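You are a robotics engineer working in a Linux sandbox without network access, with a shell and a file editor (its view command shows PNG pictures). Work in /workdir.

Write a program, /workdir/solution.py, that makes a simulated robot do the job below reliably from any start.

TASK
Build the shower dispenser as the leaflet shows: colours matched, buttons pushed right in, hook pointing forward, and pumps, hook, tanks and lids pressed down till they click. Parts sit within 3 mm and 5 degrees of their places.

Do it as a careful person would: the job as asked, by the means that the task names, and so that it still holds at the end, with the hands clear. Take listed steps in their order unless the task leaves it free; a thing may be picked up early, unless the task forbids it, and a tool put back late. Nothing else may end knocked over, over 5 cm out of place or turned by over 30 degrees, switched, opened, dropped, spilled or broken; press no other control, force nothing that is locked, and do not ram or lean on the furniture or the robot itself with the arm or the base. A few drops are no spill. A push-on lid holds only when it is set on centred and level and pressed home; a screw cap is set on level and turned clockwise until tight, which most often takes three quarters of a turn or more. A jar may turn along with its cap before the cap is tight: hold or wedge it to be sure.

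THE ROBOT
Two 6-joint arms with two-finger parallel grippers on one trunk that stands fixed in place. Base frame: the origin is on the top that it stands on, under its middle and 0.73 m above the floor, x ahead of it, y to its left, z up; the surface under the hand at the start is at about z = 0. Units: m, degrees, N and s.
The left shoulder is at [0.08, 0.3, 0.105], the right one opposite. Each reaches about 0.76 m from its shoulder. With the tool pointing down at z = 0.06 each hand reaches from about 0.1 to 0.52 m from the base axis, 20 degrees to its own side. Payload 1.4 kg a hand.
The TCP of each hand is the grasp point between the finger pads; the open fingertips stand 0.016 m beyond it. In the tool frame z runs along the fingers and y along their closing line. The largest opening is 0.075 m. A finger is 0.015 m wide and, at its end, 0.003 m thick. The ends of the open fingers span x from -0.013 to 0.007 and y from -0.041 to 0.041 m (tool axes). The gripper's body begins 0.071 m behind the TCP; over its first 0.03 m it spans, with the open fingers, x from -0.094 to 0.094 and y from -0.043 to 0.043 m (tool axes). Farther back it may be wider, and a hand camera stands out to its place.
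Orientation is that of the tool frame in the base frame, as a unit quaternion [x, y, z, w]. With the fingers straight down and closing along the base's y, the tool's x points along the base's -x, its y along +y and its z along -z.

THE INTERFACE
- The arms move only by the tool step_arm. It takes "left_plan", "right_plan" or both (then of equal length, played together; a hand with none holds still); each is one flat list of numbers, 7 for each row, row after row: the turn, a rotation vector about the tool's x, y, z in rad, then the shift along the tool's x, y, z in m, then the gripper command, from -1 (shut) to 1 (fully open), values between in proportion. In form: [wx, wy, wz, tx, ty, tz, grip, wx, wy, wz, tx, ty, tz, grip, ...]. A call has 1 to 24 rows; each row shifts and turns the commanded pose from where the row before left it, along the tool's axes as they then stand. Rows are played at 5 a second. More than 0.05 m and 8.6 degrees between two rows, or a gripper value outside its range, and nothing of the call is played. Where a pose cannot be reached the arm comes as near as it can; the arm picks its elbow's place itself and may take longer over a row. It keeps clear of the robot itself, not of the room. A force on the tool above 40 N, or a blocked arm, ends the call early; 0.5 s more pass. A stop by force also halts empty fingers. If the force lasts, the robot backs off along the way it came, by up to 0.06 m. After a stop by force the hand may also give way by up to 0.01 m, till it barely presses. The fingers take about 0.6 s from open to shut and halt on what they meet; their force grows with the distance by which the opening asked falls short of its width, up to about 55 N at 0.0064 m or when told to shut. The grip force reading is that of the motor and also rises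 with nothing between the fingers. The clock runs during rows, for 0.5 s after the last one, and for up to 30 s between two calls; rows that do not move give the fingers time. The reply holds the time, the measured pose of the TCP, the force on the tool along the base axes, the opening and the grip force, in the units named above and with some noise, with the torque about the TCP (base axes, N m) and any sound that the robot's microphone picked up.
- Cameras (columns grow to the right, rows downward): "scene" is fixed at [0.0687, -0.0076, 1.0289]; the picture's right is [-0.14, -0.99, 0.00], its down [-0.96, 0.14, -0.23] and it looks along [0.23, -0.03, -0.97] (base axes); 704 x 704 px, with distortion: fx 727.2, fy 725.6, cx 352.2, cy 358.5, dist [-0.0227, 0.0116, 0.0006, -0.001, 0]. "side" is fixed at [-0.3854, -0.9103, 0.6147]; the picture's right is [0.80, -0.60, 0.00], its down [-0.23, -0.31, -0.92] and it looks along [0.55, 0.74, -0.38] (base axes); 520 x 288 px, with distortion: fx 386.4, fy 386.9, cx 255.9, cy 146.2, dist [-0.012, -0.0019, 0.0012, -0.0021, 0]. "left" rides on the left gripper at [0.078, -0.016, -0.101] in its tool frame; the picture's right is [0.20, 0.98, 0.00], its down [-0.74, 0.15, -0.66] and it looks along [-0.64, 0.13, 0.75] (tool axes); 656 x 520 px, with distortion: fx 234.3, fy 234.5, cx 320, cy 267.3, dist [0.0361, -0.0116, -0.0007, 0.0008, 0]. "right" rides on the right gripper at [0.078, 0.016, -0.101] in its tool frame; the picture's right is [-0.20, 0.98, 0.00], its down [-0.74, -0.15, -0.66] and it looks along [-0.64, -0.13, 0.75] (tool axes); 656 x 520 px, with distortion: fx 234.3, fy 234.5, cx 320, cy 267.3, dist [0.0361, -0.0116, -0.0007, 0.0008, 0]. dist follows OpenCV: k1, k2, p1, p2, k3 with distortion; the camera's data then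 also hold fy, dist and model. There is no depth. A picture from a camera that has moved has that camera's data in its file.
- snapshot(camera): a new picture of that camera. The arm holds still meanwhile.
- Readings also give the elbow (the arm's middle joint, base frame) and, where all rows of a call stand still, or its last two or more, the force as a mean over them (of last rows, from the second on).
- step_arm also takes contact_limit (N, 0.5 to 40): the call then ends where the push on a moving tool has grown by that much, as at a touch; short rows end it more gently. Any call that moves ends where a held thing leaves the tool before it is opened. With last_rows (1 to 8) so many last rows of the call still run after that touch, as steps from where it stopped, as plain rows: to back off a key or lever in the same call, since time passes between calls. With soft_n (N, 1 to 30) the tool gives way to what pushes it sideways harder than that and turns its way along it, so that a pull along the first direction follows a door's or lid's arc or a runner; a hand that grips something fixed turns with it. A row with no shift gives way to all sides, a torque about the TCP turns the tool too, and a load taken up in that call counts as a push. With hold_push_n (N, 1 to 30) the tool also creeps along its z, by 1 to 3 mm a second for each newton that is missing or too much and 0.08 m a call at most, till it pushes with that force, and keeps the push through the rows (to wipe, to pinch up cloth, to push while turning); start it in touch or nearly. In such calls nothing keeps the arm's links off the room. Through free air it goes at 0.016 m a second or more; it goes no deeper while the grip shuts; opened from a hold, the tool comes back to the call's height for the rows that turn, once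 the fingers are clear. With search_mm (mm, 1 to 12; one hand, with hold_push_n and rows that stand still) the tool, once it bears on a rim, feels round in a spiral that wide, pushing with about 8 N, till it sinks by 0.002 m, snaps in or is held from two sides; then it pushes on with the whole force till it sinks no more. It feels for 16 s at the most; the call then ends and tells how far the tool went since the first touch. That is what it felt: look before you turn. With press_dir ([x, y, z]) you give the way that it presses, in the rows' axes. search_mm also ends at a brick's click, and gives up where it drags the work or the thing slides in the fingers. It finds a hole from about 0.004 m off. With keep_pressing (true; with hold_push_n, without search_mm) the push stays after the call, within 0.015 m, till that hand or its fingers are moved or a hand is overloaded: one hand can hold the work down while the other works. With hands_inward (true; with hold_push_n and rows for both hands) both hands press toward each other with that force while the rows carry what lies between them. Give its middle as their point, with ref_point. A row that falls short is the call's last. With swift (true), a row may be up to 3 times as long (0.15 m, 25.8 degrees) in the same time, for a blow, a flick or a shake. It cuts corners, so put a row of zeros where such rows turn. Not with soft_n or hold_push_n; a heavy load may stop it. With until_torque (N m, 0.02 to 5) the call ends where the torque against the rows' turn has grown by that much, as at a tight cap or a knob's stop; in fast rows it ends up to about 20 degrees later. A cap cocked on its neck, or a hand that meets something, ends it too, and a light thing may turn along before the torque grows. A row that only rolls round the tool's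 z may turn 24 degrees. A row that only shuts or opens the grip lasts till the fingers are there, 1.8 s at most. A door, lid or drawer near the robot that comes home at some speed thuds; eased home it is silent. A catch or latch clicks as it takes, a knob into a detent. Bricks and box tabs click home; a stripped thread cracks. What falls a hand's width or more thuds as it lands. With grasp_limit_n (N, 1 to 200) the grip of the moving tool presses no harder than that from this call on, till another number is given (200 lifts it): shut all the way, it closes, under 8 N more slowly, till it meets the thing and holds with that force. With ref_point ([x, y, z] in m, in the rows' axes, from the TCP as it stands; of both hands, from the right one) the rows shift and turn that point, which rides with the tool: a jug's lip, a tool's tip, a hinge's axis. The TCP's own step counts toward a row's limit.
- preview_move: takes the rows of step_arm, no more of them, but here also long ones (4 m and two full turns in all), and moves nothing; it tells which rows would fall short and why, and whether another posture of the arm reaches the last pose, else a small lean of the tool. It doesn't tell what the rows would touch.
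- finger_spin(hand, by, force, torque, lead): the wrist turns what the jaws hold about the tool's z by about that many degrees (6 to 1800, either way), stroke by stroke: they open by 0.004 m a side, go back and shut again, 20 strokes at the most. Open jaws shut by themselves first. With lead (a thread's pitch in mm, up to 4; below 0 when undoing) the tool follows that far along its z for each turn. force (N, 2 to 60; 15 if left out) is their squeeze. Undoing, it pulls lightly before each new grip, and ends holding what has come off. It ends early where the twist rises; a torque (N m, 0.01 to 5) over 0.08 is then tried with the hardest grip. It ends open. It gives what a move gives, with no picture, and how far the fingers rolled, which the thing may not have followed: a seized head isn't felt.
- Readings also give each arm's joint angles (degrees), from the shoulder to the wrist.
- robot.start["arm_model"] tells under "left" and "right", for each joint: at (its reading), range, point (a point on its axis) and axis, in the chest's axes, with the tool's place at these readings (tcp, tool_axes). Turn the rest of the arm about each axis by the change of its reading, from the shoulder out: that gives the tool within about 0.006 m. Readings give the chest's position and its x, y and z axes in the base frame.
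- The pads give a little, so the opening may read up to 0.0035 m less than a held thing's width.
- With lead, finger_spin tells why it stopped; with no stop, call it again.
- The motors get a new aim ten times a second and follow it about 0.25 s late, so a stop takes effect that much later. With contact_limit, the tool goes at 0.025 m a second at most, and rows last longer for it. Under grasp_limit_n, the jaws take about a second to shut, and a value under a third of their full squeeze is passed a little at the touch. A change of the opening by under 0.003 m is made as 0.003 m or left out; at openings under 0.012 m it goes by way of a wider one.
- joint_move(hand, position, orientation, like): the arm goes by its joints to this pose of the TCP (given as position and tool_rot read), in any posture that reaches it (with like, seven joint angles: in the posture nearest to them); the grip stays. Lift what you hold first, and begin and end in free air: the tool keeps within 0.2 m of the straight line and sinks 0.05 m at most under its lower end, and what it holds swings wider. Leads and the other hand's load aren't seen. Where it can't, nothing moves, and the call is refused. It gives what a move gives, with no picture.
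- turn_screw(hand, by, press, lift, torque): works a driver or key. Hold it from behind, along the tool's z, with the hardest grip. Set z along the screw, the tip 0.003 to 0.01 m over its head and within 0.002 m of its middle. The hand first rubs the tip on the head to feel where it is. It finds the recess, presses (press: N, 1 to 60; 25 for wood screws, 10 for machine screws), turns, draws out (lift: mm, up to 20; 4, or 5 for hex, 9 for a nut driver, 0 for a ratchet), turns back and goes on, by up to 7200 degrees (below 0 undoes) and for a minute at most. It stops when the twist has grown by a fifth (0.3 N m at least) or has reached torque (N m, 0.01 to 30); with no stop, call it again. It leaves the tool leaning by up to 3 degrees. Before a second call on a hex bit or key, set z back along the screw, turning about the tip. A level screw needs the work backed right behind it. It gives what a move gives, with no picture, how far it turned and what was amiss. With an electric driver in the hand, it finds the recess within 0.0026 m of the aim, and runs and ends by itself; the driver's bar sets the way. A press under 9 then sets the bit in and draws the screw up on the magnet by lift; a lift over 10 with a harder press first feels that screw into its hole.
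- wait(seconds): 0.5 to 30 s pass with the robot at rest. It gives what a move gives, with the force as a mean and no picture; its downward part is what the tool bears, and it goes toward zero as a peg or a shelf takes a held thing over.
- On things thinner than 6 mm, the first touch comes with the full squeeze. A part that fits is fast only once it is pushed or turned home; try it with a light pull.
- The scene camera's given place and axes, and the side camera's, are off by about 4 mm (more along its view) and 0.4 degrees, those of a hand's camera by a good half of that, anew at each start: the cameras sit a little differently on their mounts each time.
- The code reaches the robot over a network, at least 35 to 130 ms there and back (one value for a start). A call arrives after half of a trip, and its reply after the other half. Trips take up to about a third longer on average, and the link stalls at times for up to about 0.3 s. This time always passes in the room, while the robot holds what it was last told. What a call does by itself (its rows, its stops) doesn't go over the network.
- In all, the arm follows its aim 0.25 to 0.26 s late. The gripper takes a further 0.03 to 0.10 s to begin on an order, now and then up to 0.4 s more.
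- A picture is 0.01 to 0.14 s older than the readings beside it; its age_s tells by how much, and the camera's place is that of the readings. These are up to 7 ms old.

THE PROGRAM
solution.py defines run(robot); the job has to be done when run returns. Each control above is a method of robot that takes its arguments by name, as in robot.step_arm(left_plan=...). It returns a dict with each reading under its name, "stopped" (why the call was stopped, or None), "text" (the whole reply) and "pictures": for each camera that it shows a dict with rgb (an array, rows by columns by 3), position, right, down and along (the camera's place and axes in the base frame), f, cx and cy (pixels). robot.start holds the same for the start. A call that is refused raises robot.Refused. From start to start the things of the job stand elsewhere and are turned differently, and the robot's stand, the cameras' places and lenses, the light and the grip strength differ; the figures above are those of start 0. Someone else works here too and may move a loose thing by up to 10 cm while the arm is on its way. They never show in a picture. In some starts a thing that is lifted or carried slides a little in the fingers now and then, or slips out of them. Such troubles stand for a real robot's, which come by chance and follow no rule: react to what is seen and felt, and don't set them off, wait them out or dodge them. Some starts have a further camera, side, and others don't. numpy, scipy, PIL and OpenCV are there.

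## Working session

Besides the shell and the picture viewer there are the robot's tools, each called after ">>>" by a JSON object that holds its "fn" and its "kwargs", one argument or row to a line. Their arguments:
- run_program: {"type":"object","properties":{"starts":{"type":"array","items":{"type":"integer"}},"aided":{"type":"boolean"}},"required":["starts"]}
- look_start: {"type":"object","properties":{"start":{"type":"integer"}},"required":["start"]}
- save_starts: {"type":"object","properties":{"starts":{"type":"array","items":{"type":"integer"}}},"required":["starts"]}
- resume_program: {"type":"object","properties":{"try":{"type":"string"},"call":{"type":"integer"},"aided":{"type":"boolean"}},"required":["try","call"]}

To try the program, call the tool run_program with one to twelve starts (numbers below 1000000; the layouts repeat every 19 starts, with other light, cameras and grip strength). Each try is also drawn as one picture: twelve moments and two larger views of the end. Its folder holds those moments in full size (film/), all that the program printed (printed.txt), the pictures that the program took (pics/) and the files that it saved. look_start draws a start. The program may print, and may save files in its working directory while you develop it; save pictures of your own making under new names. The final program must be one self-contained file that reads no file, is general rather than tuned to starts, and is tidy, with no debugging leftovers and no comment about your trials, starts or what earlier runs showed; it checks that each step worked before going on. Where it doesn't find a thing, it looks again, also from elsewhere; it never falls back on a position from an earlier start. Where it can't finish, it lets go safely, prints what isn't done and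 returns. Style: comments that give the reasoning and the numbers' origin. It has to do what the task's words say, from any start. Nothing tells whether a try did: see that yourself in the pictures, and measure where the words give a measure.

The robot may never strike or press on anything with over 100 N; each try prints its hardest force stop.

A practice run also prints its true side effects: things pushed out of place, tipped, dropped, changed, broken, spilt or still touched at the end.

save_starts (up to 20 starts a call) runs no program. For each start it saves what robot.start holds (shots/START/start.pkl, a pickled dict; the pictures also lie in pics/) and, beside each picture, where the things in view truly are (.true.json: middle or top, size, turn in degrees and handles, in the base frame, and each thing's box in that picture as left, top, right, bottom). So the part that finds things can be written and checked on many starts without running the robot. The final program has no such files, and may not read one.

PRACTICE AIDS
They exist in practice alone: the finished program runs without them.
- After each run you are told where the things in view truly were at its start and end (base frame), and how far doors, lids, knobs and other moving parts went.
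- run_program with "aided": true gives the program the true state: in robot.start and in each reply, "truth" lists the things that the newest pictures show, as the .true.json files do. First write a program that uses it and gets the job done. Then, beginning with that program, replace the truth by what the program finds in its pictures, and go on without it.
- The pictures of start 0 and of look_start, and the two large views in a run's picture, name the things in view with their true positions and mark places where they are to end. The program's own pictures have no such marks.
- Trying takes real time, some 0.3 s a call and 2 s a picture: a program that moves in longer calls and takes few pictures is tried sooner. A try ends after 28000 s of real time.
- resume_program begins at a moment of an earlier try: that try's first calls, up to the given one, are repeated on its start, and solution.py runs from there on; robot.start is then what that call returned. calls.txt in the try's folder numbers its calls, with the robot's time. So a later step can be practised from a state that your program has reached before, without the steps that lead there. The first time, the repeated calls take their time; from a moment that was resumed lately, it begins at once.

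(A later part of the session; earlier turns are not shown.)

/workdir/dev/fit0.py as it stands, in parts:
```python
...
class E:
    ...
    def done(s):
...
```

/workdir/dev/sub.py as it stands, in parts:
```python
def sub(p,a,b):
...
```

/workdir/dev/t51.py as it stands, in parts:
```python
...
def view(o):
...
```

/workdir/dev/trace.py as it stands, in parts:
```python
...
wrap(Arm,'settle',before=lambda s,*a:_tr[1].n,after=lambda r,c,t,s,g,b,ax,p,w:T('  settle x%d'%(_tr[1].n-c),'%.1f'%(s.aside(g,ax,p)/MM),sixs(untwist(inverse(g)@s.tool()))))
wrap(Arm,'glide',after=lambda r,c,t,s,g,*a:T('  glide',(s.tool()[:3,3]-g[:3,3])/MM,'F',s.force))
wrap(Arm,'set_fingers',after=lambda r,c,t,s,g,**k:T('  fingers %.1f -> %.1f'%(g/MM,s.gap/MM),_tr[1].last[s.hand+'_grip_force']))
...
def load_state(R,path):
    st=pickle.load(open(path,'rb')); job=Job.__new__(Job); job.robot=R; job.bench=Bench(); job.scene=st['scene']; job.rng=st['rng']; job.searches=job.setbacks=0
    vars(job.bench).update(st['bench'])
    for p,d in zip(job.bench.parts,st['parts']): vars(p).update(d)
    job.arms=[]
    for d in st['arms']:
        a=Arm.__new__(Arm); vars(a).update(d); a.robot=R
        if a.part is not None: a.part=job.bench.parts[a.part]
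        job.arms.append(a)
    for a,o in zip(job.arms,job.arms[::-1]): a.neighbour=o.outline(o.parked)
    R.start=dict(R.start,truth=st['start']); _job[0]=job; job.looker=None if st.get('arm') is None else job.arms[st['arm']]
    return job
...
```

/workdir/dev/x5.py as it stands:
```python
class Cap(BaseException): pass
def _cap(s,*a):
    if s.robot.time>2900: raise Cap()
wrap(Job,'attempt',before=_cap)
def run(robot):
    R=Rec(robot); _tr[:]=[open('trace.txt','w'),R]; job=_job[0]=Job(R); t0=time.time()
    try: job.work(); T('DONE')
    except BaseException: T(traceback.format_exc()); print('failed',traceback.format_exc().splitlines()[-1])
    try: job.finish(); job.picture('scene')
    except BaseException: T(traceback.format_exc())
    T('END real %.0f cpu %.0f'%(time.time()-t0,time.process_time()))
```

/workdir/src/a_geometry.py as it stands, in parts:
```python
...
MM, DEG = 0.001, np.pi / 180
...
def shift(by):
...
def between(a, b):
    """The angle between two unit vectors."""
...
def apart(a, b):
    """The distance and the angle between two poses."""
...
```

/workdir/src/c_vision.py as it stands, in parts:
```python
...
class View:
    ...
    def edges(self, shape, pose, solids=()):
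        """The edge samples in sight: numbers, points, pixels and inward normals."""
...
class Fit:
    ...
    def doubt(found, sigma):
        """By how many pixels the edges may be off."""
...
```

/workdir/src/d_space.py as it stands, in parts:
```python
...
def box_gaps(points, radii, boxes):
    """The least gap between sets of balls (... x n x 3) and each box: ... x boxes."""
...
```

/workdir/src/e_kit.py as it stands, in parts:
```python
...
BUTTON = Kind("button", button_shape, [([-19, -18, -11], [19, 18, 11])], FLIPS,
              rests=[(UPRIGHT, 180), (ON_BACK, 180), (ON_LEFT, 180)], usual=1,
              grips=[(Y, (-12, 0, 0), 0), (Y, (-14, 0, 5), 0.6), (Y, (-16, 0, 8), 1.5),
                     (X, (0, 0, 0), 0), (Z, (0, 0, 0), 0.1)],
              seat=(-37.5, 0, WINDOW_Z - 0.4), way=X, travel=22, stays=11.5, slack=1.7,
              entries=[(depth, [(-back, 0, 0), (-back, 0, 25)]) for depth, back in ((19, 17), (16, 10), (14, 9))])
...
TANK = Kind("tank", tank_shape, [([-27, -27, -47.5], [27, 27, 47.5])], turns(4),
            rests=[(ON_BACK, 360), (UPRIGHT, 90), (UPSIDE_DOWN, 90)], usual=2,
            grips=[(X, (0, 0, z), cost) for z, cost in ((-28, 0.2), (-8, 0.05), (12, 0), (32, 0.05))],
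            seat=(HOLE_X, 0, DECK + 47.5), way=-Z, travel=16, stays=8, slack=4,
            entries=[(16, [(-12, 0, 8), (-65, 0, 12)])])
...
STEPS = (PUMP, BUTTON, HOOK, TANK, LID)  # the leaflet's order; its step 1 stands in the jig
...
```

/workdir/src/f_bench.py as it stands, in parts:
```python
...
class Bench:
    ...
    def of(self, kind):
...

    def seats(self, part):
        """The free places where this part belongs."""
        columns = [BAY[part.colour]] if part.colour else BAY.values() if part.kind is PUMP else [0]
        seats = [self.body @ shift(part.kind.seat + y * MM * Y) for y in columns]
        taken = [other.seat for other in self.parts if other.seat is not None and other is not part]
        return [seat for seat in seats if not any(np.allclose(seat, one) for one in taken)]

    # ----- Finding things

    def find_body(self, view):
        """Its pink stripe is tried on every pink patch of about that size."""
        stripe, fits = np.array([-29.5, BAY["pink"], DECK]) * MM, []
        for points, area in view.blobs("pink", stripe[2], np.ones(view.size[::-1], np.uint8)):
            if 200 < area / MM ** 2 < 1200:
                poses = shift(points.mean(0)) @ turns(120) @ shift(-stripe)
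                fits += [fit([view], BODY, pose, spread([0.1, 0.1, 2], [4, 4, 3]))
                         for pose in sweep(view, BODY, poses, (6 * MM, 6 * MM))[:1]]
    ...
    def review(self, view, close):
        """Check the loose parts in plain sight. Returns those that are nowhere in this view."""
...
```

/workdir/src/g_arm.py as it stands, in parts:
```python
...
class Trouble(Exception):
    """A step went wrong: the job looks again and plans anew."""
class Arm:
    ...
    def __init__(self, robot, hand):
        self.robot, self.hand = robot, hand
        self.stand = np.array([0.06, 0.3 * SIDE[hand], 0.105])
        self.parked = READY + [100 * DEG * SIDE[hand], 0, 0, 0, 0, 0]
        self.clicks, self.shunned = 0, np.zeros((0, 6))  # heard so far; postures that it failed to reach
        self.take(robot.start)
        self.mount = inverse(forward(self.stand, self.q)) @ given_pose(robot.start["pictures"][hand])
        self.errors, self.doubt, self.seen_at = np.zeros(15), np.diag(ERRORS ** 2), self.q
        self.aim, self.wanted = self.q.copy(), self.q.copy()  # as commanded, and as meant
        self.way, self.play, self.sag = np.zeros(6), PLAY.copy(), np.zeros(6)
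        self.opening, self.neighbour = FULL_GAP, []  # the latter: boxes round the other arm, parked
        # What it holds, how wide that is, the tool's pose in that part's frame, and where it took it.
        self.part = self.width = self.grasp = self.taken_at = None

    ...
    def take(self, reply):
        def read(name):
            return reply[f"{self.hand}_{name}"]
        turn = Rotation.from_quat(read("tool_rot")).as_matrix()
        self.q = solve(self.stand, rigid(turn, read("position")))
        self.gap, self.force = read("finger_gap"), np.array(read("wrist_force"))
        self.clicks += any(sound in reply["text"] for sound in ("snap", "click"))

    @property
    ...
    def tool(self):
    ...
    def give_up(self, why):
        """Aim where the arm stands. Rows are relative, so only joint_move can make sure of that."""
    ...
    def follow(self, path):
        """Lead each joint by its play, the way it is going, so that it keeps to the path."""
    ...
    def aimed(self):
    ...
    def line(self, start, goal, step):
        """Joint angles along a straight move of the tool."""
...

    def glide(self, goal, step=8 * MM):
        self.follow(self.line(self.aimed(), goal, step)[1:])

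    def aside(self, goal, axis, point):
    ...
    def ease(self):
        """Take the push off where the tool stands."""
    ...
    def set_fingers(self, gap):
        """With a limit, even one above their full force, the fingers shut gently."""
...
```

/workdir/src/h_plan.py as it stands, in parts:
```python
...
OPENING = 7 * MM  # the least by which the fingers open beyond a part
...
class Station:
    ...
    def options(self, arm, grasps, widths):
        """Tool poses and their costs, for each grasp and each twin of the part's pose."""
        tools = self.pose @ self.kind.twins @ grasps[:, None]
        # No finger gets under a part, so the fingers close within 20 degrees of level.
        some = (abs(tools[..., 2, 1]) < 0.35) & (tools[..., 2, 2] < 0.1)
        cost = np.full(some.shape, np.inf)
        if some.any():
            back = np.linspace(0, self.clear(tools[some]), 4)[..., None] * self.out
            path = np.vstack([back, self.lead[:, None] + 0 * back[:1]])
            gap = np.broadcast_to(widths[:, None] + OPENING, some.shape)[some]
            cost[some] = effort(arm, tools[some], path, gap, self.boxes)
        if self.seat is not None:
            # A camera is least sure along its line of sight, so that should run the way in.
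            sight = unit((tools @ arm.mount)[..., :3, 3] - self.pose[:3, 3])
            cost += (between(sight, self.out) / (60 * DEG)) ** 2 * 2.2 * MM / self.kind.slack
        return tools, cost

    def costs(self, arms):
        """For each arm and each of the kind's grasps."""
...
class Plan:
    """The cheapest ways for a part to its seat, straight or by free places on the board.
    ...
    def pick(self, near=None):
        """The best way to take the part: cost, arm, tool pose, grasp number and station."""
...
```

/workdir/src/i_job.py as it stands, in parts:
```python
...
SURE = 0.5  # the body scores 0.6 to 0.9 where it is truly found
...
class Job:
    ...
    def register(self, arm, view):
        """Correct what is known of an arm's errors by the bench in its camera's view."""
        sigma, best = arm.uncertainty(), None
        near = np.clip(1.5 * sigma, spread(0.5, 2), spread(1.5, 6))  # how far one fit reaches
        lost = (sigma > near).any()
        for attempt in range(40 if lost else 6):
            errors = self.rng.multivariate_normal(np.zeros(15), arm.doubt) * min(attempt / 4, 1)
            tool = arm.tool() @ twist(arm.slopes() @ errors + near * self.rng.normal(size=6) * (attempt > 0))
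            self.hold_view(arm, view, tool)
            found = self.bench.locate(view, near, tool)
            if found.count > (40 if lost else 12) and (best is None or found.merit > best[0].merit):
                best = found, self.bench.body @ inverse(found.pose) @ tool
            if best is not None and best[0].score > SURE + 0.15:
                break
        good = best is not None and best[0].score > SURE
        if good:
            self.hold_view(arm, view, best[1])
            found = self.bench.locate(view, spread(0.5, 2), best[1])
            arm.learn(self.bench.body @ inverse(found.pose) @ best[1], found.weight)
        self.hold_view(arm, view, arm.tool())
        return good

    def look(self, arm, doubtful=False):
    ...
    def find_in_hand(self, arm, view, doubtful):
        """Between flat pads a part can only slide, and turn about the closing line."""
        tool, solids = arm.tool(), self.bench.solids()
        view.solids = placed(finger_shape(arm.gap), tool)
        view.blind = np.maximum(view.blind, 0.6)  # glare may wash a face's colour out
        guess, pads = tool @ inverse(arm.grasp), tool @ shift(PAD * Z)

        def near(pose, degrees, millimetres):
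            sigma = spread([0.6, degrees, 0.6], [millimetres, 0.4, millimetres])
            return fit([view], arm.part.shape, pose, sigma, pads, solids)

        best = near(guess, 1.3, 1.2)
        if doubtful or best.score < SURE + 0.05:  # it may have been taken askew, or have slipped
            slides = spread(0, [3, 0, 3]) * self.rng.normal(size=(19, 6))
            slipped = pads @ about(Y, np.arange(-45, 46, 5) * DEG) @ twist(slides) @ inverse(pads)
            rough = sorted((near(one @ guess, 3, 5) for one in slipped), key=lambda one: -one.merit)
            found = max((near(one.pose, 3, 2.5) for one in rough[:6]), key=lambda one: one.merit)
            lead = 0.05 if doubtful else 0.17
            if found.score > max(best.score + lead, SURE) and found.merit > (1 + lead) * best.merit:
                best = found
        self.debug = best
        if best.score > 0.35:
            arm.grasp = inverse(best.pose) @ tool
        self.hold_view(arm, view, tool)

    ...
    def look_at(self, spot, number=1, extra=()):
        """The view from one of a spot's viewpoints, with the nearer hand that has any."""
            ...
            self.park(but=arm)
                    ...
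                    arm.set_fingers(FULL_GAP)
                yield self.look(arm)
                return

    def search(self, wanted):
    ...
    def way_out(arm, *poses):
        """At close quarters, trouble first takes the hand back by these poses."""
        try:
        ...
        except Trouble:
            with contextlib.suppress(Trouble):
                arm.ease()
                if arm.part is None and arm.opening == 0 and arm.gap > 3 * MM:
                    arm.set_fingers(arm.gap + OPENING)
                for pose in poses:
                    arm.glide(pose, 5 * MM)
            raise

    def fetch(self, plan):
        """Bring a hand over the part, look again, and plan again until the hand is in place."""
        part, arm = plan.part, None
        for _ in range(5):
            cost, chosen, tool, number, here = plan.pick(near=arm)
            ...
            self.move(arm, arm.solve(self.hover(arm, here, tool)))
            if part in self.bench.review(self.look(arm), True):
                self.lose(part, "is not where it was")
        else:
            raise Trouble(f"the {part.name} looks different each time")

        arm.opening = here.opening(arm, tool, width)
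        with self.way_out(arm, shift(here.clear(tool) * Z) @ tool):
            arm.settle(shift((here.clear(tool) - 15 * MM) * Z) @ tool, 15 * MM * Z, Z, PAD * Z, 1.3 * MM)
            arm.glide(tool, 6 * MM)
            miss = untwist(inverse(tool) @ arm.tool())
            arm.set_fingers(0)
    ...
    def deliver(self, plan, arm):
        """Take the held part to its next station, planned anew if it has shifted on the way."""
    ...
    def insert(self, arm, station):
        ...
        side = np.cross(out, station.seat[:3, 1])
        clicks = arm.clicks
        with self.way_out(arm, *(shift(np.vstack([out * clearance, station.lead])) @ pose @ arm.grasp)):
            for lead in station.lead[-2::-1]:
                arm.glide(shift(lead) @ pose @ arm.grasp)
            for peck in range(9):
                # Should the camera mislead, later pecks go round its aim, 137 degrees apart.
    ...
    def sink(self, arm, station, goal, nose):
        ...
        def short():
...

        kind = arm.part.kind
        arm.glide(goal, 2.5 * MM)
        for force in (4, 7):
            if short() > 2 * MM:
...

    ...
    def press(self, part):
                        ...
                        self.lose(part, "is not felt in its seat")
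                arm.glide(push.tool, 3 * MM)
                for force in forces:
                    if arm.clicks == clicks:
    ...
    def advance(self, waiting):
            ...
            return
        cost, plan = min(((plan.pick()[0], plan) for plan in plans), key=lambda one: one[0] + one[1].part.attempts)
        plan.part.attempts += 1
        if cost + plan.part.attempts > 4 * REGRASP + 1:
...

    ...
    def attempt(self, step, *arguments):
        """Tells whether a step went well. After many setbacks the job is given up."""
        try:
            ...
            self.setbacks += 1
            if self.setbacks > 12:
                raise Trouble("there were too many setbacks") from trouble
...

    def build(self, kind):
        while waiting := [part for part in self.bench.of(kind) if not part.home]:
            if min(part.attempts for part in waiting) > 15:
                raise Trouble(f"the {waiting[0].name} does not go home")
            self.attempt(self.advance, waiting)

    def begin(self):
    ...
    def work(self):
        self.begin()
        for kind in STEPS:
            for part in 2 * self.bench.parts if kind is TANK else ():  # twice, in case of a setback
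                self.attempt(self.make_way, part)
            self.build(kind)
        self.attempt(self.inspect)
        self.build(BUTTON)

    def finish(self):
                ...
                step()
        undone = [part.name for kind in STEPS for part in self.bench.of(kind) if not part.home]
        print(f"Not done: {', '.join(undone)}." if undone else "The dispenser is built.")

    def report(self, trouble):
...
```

View /workdir/v/a.png

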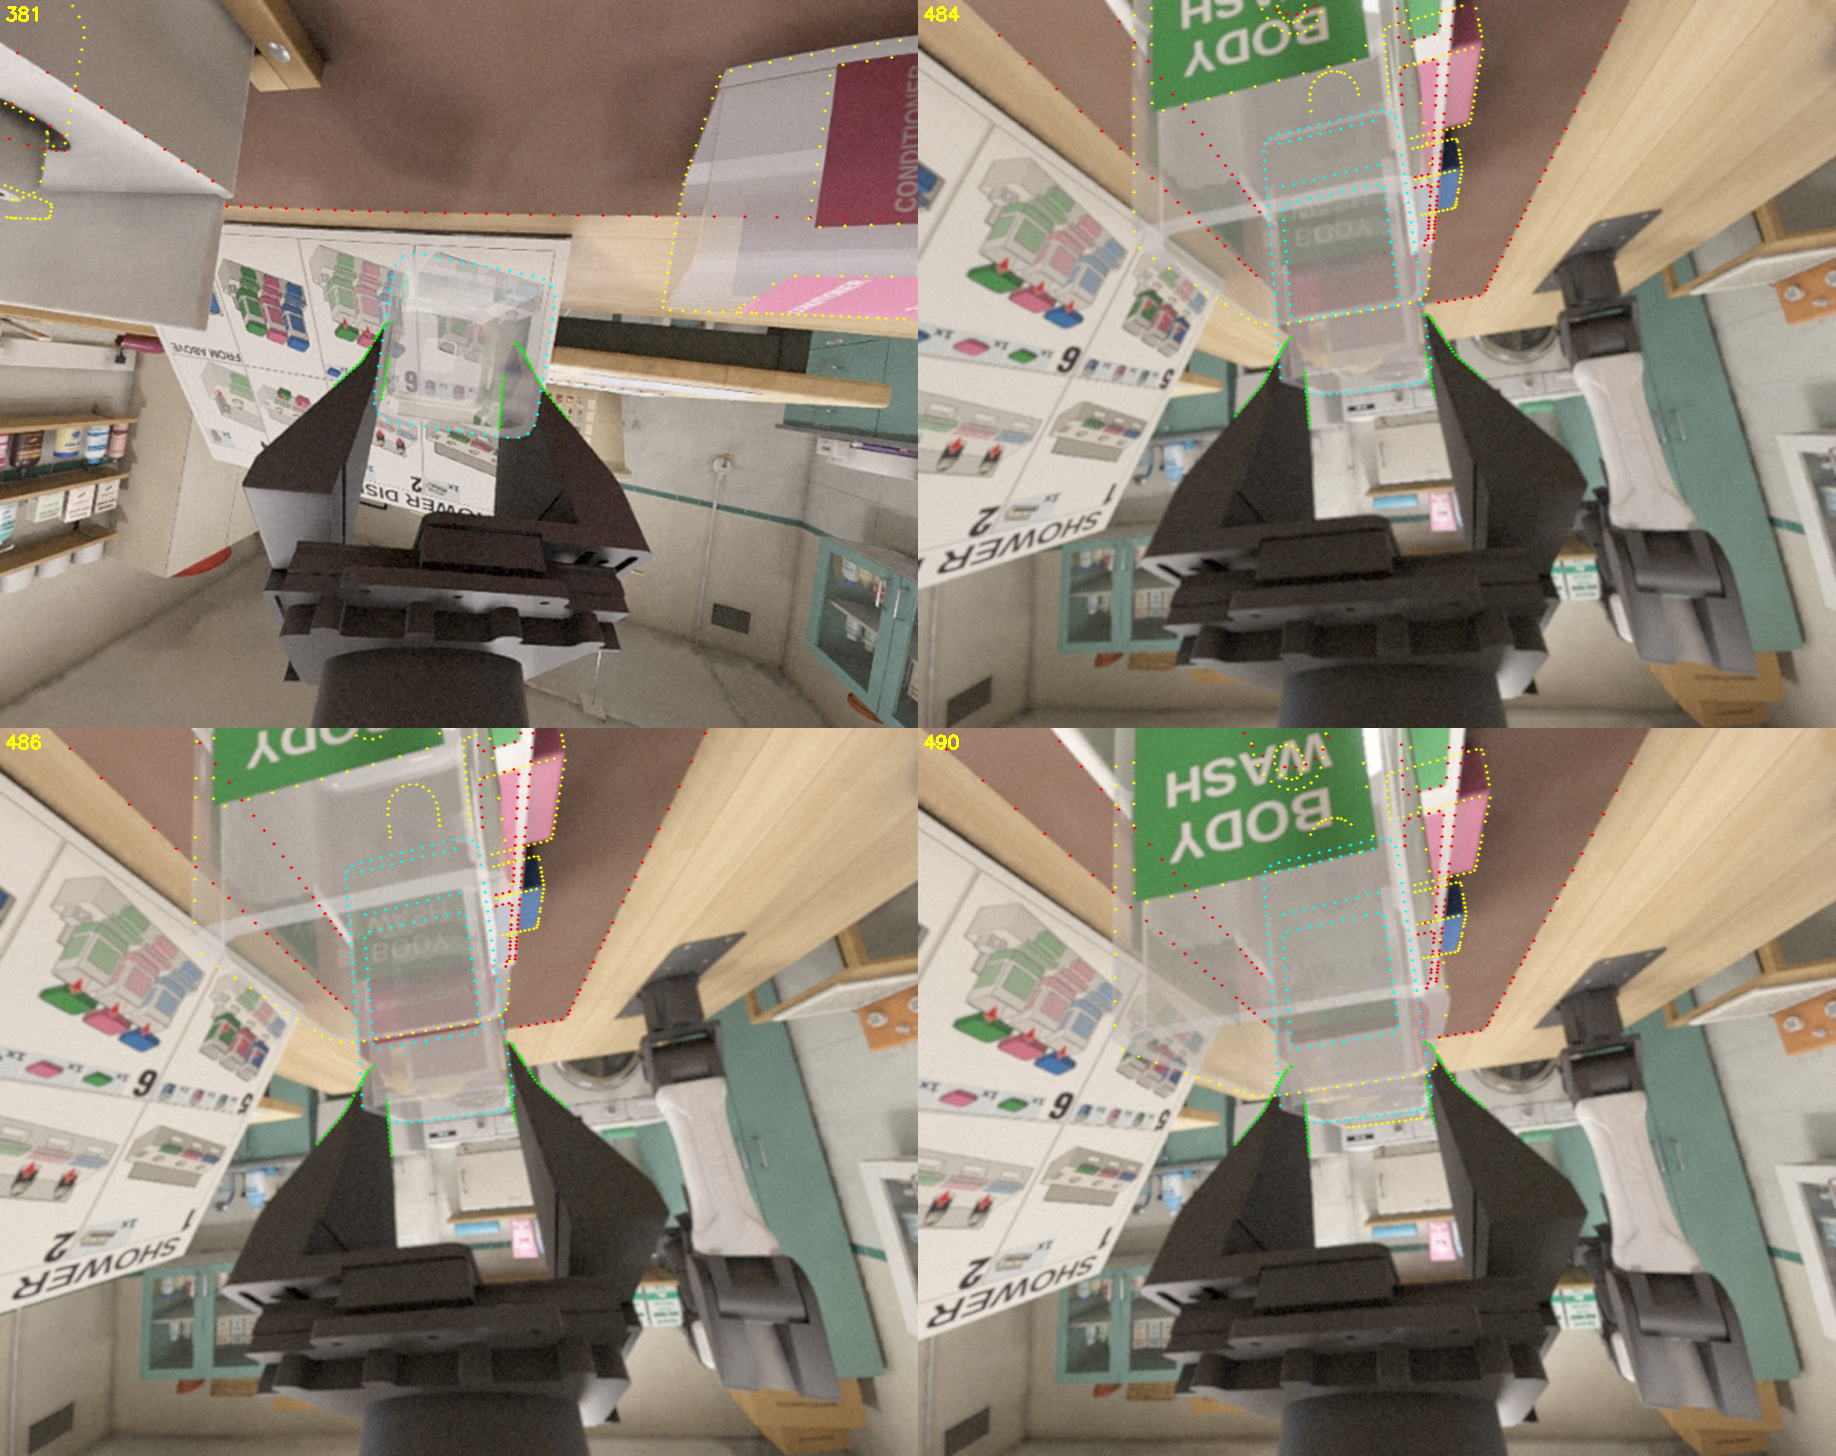

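```bash
cd /workdir/dev; cat ../runs/0*/trace.txt | grep -o "heard.*" | sort | uniq -c; python3 - <<'E'
from sub import sub
sub('i_job.py','''        good = best is not None and best[0].score > SURE
''','''        # Seen from low down, the body's shaded front scores 0.4. That will do where little is in doubt.
        good = best is not None and best[0].score > (SURE if lost or best[0].count < 60 else 0.37)
''')
sub('i_job.py','''        if doubtful or best.score < SURE + 0.05:  # it may have been taken askew, or have slipped
''','''        # It may have been taken askew, or have slipped; but the few edges of a hidden part fit anything.
        hidden = best.count < 0.6 * len(view.edges(arm.part.shape, guess)[0])
        if not hidden and (doubtful or best.score < SURE + 0.05):
''')
sub('i_job.py','''found.merit > (1 + lead) * best.merit:''','''found.merit > best.merit + lead * (best.merit + 40):''')
sub('i_job.py','''            with contextlib.suppress(Trouble):
                arm.ease()
                if arm.part is None and arm.opening == 0 and arm.gap > 3 * MM:
                    arm.set_fingers(arm.gap + OPENING)
                for pose in poses:
                    arm.glide(pose, 5 * MM)
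            raise
''','''            with contextlib.suppress(Trouble):
                arm.ease()
                if arm.part is None and arm.opening == 0 and arm.gap > 3 * MM:
                    arm.set_fingers(arm.gap + OPENING)
            for pose in poses:
                with contextlib.suppress(Trouble):
                    arm.glide(pose, 5 * MM)
            raise
''')
sub('i_job.py','''                    self.look(arm)
                    aside = ''','''                    self.check_hold(arm, grasp)
                    aside = ''')
sub('i_job.py','''        clicks = arm.clicks
        with self.way_out(arm, *(shift(np.vstack([out * clearance, station.lead])) @ pose @ arm.grasp)):
            for lead in station.lead[-2::-1]:
                arm.glide(shift(lead) @ pose @ arm.grasp)
''','''        clicks, grasp = arm.clicks, arm.grasp
        with self.way_out(arm, *(shift(np.vstack([out * clearance, station.lead])) @ pose @ grasp)):
            for lead in station.lead[-2::-1]:
                arm.glide(shift(lead) @ pose @ grasp)
''')
sub('i_job.py','''        kind = arm.part.kind
        arm.glide(goal, 2.5 * MM)
''','''        kind = arm.part.kind
        arm.nose_in(goal, 2.5 * MM)
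''')
sub('i_job.py','''        arm.ease()
        self.look(arm)
        return station.depth - short() > kind.stays
''','''        arm.ease()
        self.check_hold(arm, arm.grasp)
        return station.depth - short() > kind.stays

    def check_hold(self, arm, grasp):
        """Look. The room at a seat was reckoned for a grasp, and does not allow for another."""
        self.look(arm)
        far, turn = apart(grasp, arm.grasp)
        if far > 6 * MM or turn > 9 * DEG:
            raise Trouble(f"the {arm.part.name} has shifted in the fingers")
''')
sub('i_job.py','''                arm.glide(push.tool, 3 * MM)
''','''                arm.nose_in(push.tool, 3 * MM)
''')
sub('g_arm.py','''    def glide(self, goal, step=8 * MM):
        self.follow(self.line(self.aimed(), goal, step)[1:])
''','''    def nose_in(self, goal, step):
        """Go straight toward a pose, as far as things let the tool."""
        self.follow(self.line(self.aimed(), goal, step)[1:])

    def glide(self, goal, step=8 * MM):
        """Go straight to a pose through free air, where friction leaves the tool 1 cm short at most."""
        self.nose_in(goal, step)
        if apart(self.tool(), goal)[0] > 15 * MM:
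            self.give_up("is held up")
''')
sub('g_arm.py','''        self.clicks, self.shunned = 0, np.zeros((0, 6))  # heard so far; postures that it failed to reach
''','''        self.clicks = self.pops = 0      # of catches, heard as they took and as they let go
        self.shunned = np.zeros((0, 6))  # postures that it failed to reach
''')
sub('g_arm.py','''        self.clicks += any(sound in reply["text"] for sound in ("snap", "click"))
''','''        heard = reply["text"].partition("heard:")[2]
        self.clicks += "snap" in heard or "click" in heard
        self.pops += "pop" in heard
''')
sub('h_plan.py','''            cost += (between(sight, self.out) / (60 * DEG)) ** 2 * 2.2 * MM / self.kind.slack
''','''            cost += (between(sight, self.out) / (60 * DEG)) ** 2 * 2.2 * MM / self.kind.slack
            ray = self.pose[:3, 3] + sight[..., None, :] * np.arange(40, 110, 15)[:, None] * MM
            cost += box_gaps(ray, 6 * MM, self.boxes).min(-1) < 0  # and nothing should stand in it
''')
sub('f_bench.py','''    # ----- Finding things
''','''    def uppermost(self):
        """The parts in seats that no other one sits on."""
        seated = [part for part in self.parts if part.seat is not None]
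        steps = [[other.seat[:3, 3] - part.seat[:3, 3] for other in seated] for part in seated]
        return [part for part, row in zip(seated, steps) if not any(z > MM > np.hypot(x, y) for x, y, z in row)]

    # ----- Finding things
''')
sub('i_job.py','''        cost, plan = min(((plan.pick()[0], plan) for plan in plans), key=lambda one: one[0] + one[1].part.attempts)
''','''        # Between two others, the middle tank would have little room and be hard to see: it goes first.
        cost, plan = min(((plan.pick()[0], plan) for plan in plans),
                         key=lambda one: one[0] + one[1].part.attempts - 4 * (one[1].part.name == "pink tank"))
''')
sub('i_job.py','''                self.look(arm)
                self.deliver(Plan(self.bench, self.arms, part, keep_free=[]), arm)
''','''                self.bench.review(self.look(arm), True)
                self.deliver(Plan(self.bench, self.arms, part, keep_free=[]), arm)

    def heed_pops(self):
        """A pop does not tell which catch has let go, so all that can be got at are pressed again."""
        for arm in self.arms:
            for part in self.bench.uppermost() if arm.pops else ():
                part.home, part.presses = False, 0 if part.kind is BUTTON else 2
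            arm.pops = 0
''')
sub('i_job.py','''    def build(self, kind):
        while waiting := [part for part in self.bench.of(kind) if not part.home]:
            if min(part.attempts for part in waiting) > 15:
                raise Trouble(f"the {waiting[0].name} does not go home")
            self.attempt(self.advance, waiting)
''','''    def undone(self, steps=STEPS):
        self.heed_pops()
        return [part for kind in steps for part in self.bench.of(kind) if not part.home]

    def build(self, steps):
        """Work on the earliest of these steps that is not done."""
        while undone := self.undone(steps):
            waiting = [part for part in undone if part.kind is undone[0].kind]
            if min(part.attempts for part in waiting) > 15:
                raise Trouble(f"the {waiting[0].name} does not go home")
            self.attempt(self.advance, waiting)
''')
sub('i_job.py','''        for kind in STEPS:
            for part in 2 * self.bench.parts if kind is TANK else ():  # twice, in case of a setback
                self.attempt(self.make_way, part)
            self.build(kind)
        self.attempt(self.inspect)
        self.build(BUTTON)
''','''        self.build(STEPS[:STEPS.index(TANK)])
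        for part in 2 * self.bench.parts:  # twice, in case of a setback
            self.attempt(self.make_way, part)
        self.build(STEPS)
        self.attempt(self.inspect)
        self.build(STEPS)
''')
sub('i_job.py','''        undone = [part.name for kind in STEPS for part in self.bench.of(kind) if not part.home]
        print(f"Not done: {', '.join(undone)}." if undone else "The dispenser is built.")
''','''        undone = ", ".join(part.name for part in self.undone())
        print(f"Not done: {undone}." if undone else "The dispenser is built.")
''')
E
sed -i "s/^wrap(Arm,'glide',/wrap(Arm,'nose_in',/" trace.py
sed -i "s/        a=Arm.__new__(Arm); vars(a).update(d); a.robot=R/        a=Arm.__new__(Arm); a.pops=0; vars(a).update(d); a.robot=R/" trace.py
sed -i "s/    try: job.work(); T('DONE')/    T('START',time.strftime('%H:%M:%S'))\n    try: job.work(); T('DONE')/" x5.py
cat t56.py t23.py lint.py build.py
```

```text
      2 heard: pop
     68 heard: snap
"""redo all looks of runs with the present code: registration scores"""
from looks import *
import glob,collections
from load import _tr,_job,_loc
load.T=lambda *a:None
rows=[]
for d in sys.argv[1:]:
    R=rec.Replay(d); ns=sorted(int(f.split('_')[-1][:-4])+1 for f in glob.glob(d+'/st/look_*'))
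    for n in ns:
        R.n=n-1; _tr[:]=[None,R]; job=load_state(R,f'{d}/st/look_{n-1}.pkl'); arm=job.looker; b=job.bench
        if not any(p.home for p in b.parts) or (d.endswith('020_start35') and n>655): continue
        for p in b.of(BUTTON):
            if p.home: p.pose=b.body@shift(BUTTON.seat+BAY[p.colour]*MM*Y)
        v=View(job.picture(arm.hand),arm.mount); t0=arm.tool(); ok=job.register(arm,v); f=max(_loc,key=lambda f:f.merit)
        rows.append((d[-2:],n,ok,f.score,f.count,sixs(untwist(inverse(t0)@arm.tool()))))
    del R
s=np.array([r[3] for r in rows]); print(len(s),np.percentile(s,[0,5,10,25,50]))
for r in rows:
    if not r[2]: print('%s %d %s %.2f/%d'%r[:5])
from det import *
class Fake:
    start=pickle.load(open('../shots/0/start.pkl','rb'))
arms=[Arm(Fake,h) for h in SIDE]
for a,o in zip(arms,arms[::-1]): a.neighbour=o.outline(o.parked)
print({k.name:len(k.grasps) for k in STEPS})
for a in sys.argv[1:]:
    fn='/tmp/bench_%s.pkl'%a.split('/')[-1]
    v,b,T,s=setup(a)
    if os.path.exists(fn):
        for p,P in zip(b.parts,pickle.load(open(fn,'rb'))): p.pose=P
    else: b.find_parts(v); pickle.dump([p.pose for p in b.parts],open(fn,'wb'))
    print(a,b.body[:2,3])
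    for kind in STEPS:
        for p in sorted([p for p in b.parts if p.kind is kind],key=lambda p:p.colour!='pink'):
            o=[]; t=time.time()
            for it in range(4):
                if p.pose is None: o.append('missing'); break
                plan=Plan(b,arms,p); c,arm,tool,j,here=plan.pick()
                if not np.isfinite(c): o.append('NOWAY'); break
                arm.grasp,arm.width,arm.taken_at=kind.grasps[j],kind.widths[j],tool; st=plan.place(arm); pose=st.pose; t2=pose@arm.grasp
                o.append('%.1f %s w%.0f lean %.0f->%.0f%s'%(c,arm.hand[0],arm.width*1e3,np.arccos(-tool[2,2])/DEG,np.arccos(-t2[2,2])/DEG,'xy'[int(abs(t2[1,1])>.7)]+' d%.0f'%(st.depth/MM)+' ray %.0f'%(between(unit((t2@arm.mount)[:3,3]-pose[:3,3]),st.out)/DEG) if st.seat is not None else ' stage(%.2f %.2f up%s)'%(*pose[:2,3],np.rint(pose[2,:3]).astype(int))))
                p.pose=pose
                if st.seat is not None: break
            seat=st.seat if st.seat is not None and o[-1][0] not in 'mN' else b.seats(p)[0]
            p.pose=p.seat=seat
            pr=[Push(arm,kind,seat,b.obstacles(p)) for arm in arms]
            print('  %-13s'%p.name,' | '.join(o),'   press',' '.join('%.1f/%.0f'%(x.cost,between(x.tool[:3,2],-Z)/DEG) for x in pr),'%.1fs'%(time.time()-t))
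import ast,sys,glob,builtins,symtable,re
src=''.join(open(f).read() for f in sorted(glob.glob('/workdir/src/*.py'))) if len(sys.argv)<2 else open(sys.argv[1]).read()
top=symtable.symtable(src,'s','exec'); G={s.get_name() for s in top.get_symbols() if s.is_assigned() or s.is_imported() or s.is_namespace()}|set(dir(builtins))
def walk(t):
    for s in t.get_symbols():
        if s.is_global() and s.is_referenced() and s.get_name() not in G: print('undefined',s.get_name(),'in',t.get_name())
        if t.get_type()=='function' and s.is_local() and not s.is_referenced() and not s.get_name().startswith(('_','.')) and not any(s.get_name() in [x.get_name() for x in c.get_symbols()] for c in t.get_children()): print('unused local',s.get_name(),'in',t.get_name())
    for c in t.get_children(): walk(c)
walk(top)
tree=ast.parse(src); names=[n.id for n in ast.walk(tree) if isinstance(n,ast.Name) and isinstance(n.ctx,ast.Load)]
loads=[n.attr for n in ast.walk(tree) if isinstance(n,ast.Attribute) and isinstance(n.ctx,ast.Load)]
stores={n.attr for n in ast.walk(tree) if isinstance(n,ast.Attribute) and isinstance(n.ctx,ast.Store)}|{n.name for n in ast.walk(tree) if isinstance(n,ast.FunctionDef)}
for g in G-set(dir(builtins))-{'run'}:
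    if g not in names: print('unused global',g)
for a in stores:
    if a not in loads and a not in names and not a.startswith('__') and a!='run': print('unused attr',a)
for n in ast.walk(tree):
    if isinstance(n,ast.Attribute) and isinstance(n.ctx,ast.Load) and isinstance(n.value,ast.Name) and n.value.id in('self','arm','part','kind','plan','station','push','bench','view') and n.attr not in stores|{'score','count'}: print('unknown attr',n.value.id,n.attr,n.lineno)
print('long lines',sum(len(l)>120 for l in src.splitlines()),'of',len(src.splitlines()))
import glob,sys
src=''.join(open(f).read() for f in sorted(glob.glob('/workdir/src/*.py')))
if len(sys.argv)>1: src+='\n\nimport sys; sys.path.insert(0,"/workdir/dev")\n'+open('/workdir/dev/trace.py').read()+'\n'+open('/workdir/dev/'+sys.argv[1]).read()
open('/workdir/solution.py','w').write(src); print(len(src.splitlines()),'lines')
```

```bash
cd /workdir/dev; python3 lint.py; cat det.py | head -30; python3 t23.py 16 1 2>&1 | grep -E "tank|lid|^[0-9]" | cut -c1-200; python3 looks.py ../runs/020_start35 525 556 593 623 659 530 | grep hand | cut -c1-120
```

```text
unused local middle in lambda
unused local half in rounded
unused local radius in rounded
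unused local z in rounded
unused local angle in rounded
unused local grow in placed
unused local back in placed
unused local pose in sightings
unused local sigma in doubt
unused local points in sweep
unused local k in hand_balls
unused local radius in hand_balls
unused local back in hand_balls
unused local kind in of
unused local without in others
unused local taken in seats
unused local self in costs
unused local arm in boxes
unused local self in hover
unused local self in report
unused attr debug
long lines 0 of 2121
from load import *
import rec
def truthname(p): return {'pump':'pump unit','hook':'flannel hook'}.get(p.kind.name)
def match(p,T):
    return [t for t in T if (t['name']==truthname(p)) or (p.colour and t['name'].startswith(p.colour) and t['name'].endswith(p.kind.name))]
def centre(p,pose=None):
    pose=p.pose if pose is None else pose
    return carry(pose,np.array([[-0.0125,0,0.0015]]))[0] if p.kind is HOOK else pose[:3,3]
def scene_pic(a):
    if '006_' in a: return [p for p in pickle.load(open(a+'/log.pkl','rb'))['pics'] if p['cam']=='scene'][0]['pic'],int(a.split('start')[1])%19
    if '/' in a:
        f=open(a+'/log.pkl','rb')
        while True:
            n,k,r=pickle.load(f)
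            if n=='snapshot' and k['camera']=='scene': return rec.unpack(r)['pictures']['scene'],int(a.split('start')[1])%19
    return pickle.load(open(f'../shots/{a}/start.pkl','rb'))['pictures']['scene'],int(a)
def setup(a):
    pic,s=scene_pic(a); T=json.load(open(f'../shots/{s}/pics/000_scene.true.json'))['things']
    v=View(pic,given_pose(pic)); b=Bench()
    assert b.find_body(v)
    b.body=shift(np.array([t for t in T if t['name']=='dispenser body'][0]['centre'])*[1,1,0])
    f=b.locate(v,spread(0.5,[8,8,8]),v.pose); v.pose=b.body@inverse(f.pose)@v.pose
    b.find_surroundings(v); return v,b,T,s
def topdown(v,b,w=1000):
    im=overlay(v,[(BODY,b.body)]+([(LEAFLET,b.leaflet)] if b.leaflet is not None else [])+[(p.shape,p.pose) for p in b.others()],2)
    g=np.stack(np.meshgrid(np.linspace(0.6,0.05,int(w*.55)),np.linspace(0.5,-0.5,w),indexing='ij'),-1)+[0,b.body[1,3]]; g=np.concatenate([g,np.full(g.shape[:2]+(1,),0.012)],-1)
    return sample(im,v.project(g)*2+0.5)
{'pump': 42, 'button': 144, 'hook': 214, 'tank': 127, 'lid': 36}
16 [ 0.32 -0.19]
  pink tank     3.5 l w54 lean 20->20 stage(0.32 0.01 up[-1  0  0]) | 1.3 r w54 lean 40->50x d16 ray 13    press 47.3/50 1.4/20 1.2s
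  blue tank     4.0 r w54 lean 20->20 stage(0.32 0.01 up[-1  0  0]) | 1.8 l w54 lean 50->40x d16 ray 63    press 19.8/40 1.8/20 1.2s
  green tank    NOWAY    press inf/60 4.4/20 1.2s
  pink lid      1.9 r w54 lean 12->30y d4 ray 63    press 17.9/55 1.3/20 0.2s
  blue lid      1.4 r w54 lean 30->30x d4 ray 8    press 10.3/30 1.5/20 0.1s
  green lid     2.8 r w54 lean 20->20y d4 ray 54    press 34.6/55 1.4/20 0.3s
1 [ 0.32 -0.04]
  pink tank     missing    press 3.0/30 2.5/20 0.0s
  blue tank     3.8 r w54 lean 20->20 stage(0.25 0.15 up[-1  0  0]) | 1.6 l w54 lean 40->50x d16 ray 72    press 2.3/20 5.6/30 1.1s
  green tank    2.0 r w54 lean 50->40x d16 ray 63    press inf/60 1.9/20 0.0s
  pink lid      2.0 r w54 lean 16->30x d4 ray 63    press 3.1/20 2.3/20 0.2s
  blue lid      2.2 l w54 lean 30->30x d4 ray 63    press 2.1/20 3.5/20 0.1s
  green lid     1.5 r w54 lean 30->30x d4 ray 8    press 6.1/25 1.7/20 0.2s
 525    0.0   hand 0.46/21 [-0.14 -0.73  0.12  0.95 -0.07  1.17] gap 53.2
 556    0.0   hand 0.46/20 [-0.18 -0.79  0.11  1.08 -0.08  0.84] gap 53.0
 593    0.0   hand 0.00/0 [ 0.00  0.00  0.00 -0.00  0.00 -0.00] gap 53.2
 623    0.0   hand 0.55/31 [-0.12 -0.84  0.07  1.37 -0.14  0.80] gap 53.2
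 659    0.0   hand 0.00/0 [ 0.00  0.00  0.00  0.00  0.00 -0.00] gap 53.5
 530    0.0   hand 0.64/133 [-0.02 24.68 -0.33 10.49  0.32  3.17] gap 53.2
```

```bash
cd /workdir/dev; sed -i 's/self.setbacks > 12/self.setbacks > 20/' ../src/i_job.py; python3 build.py x5.py
```

```text
2212 lines
```

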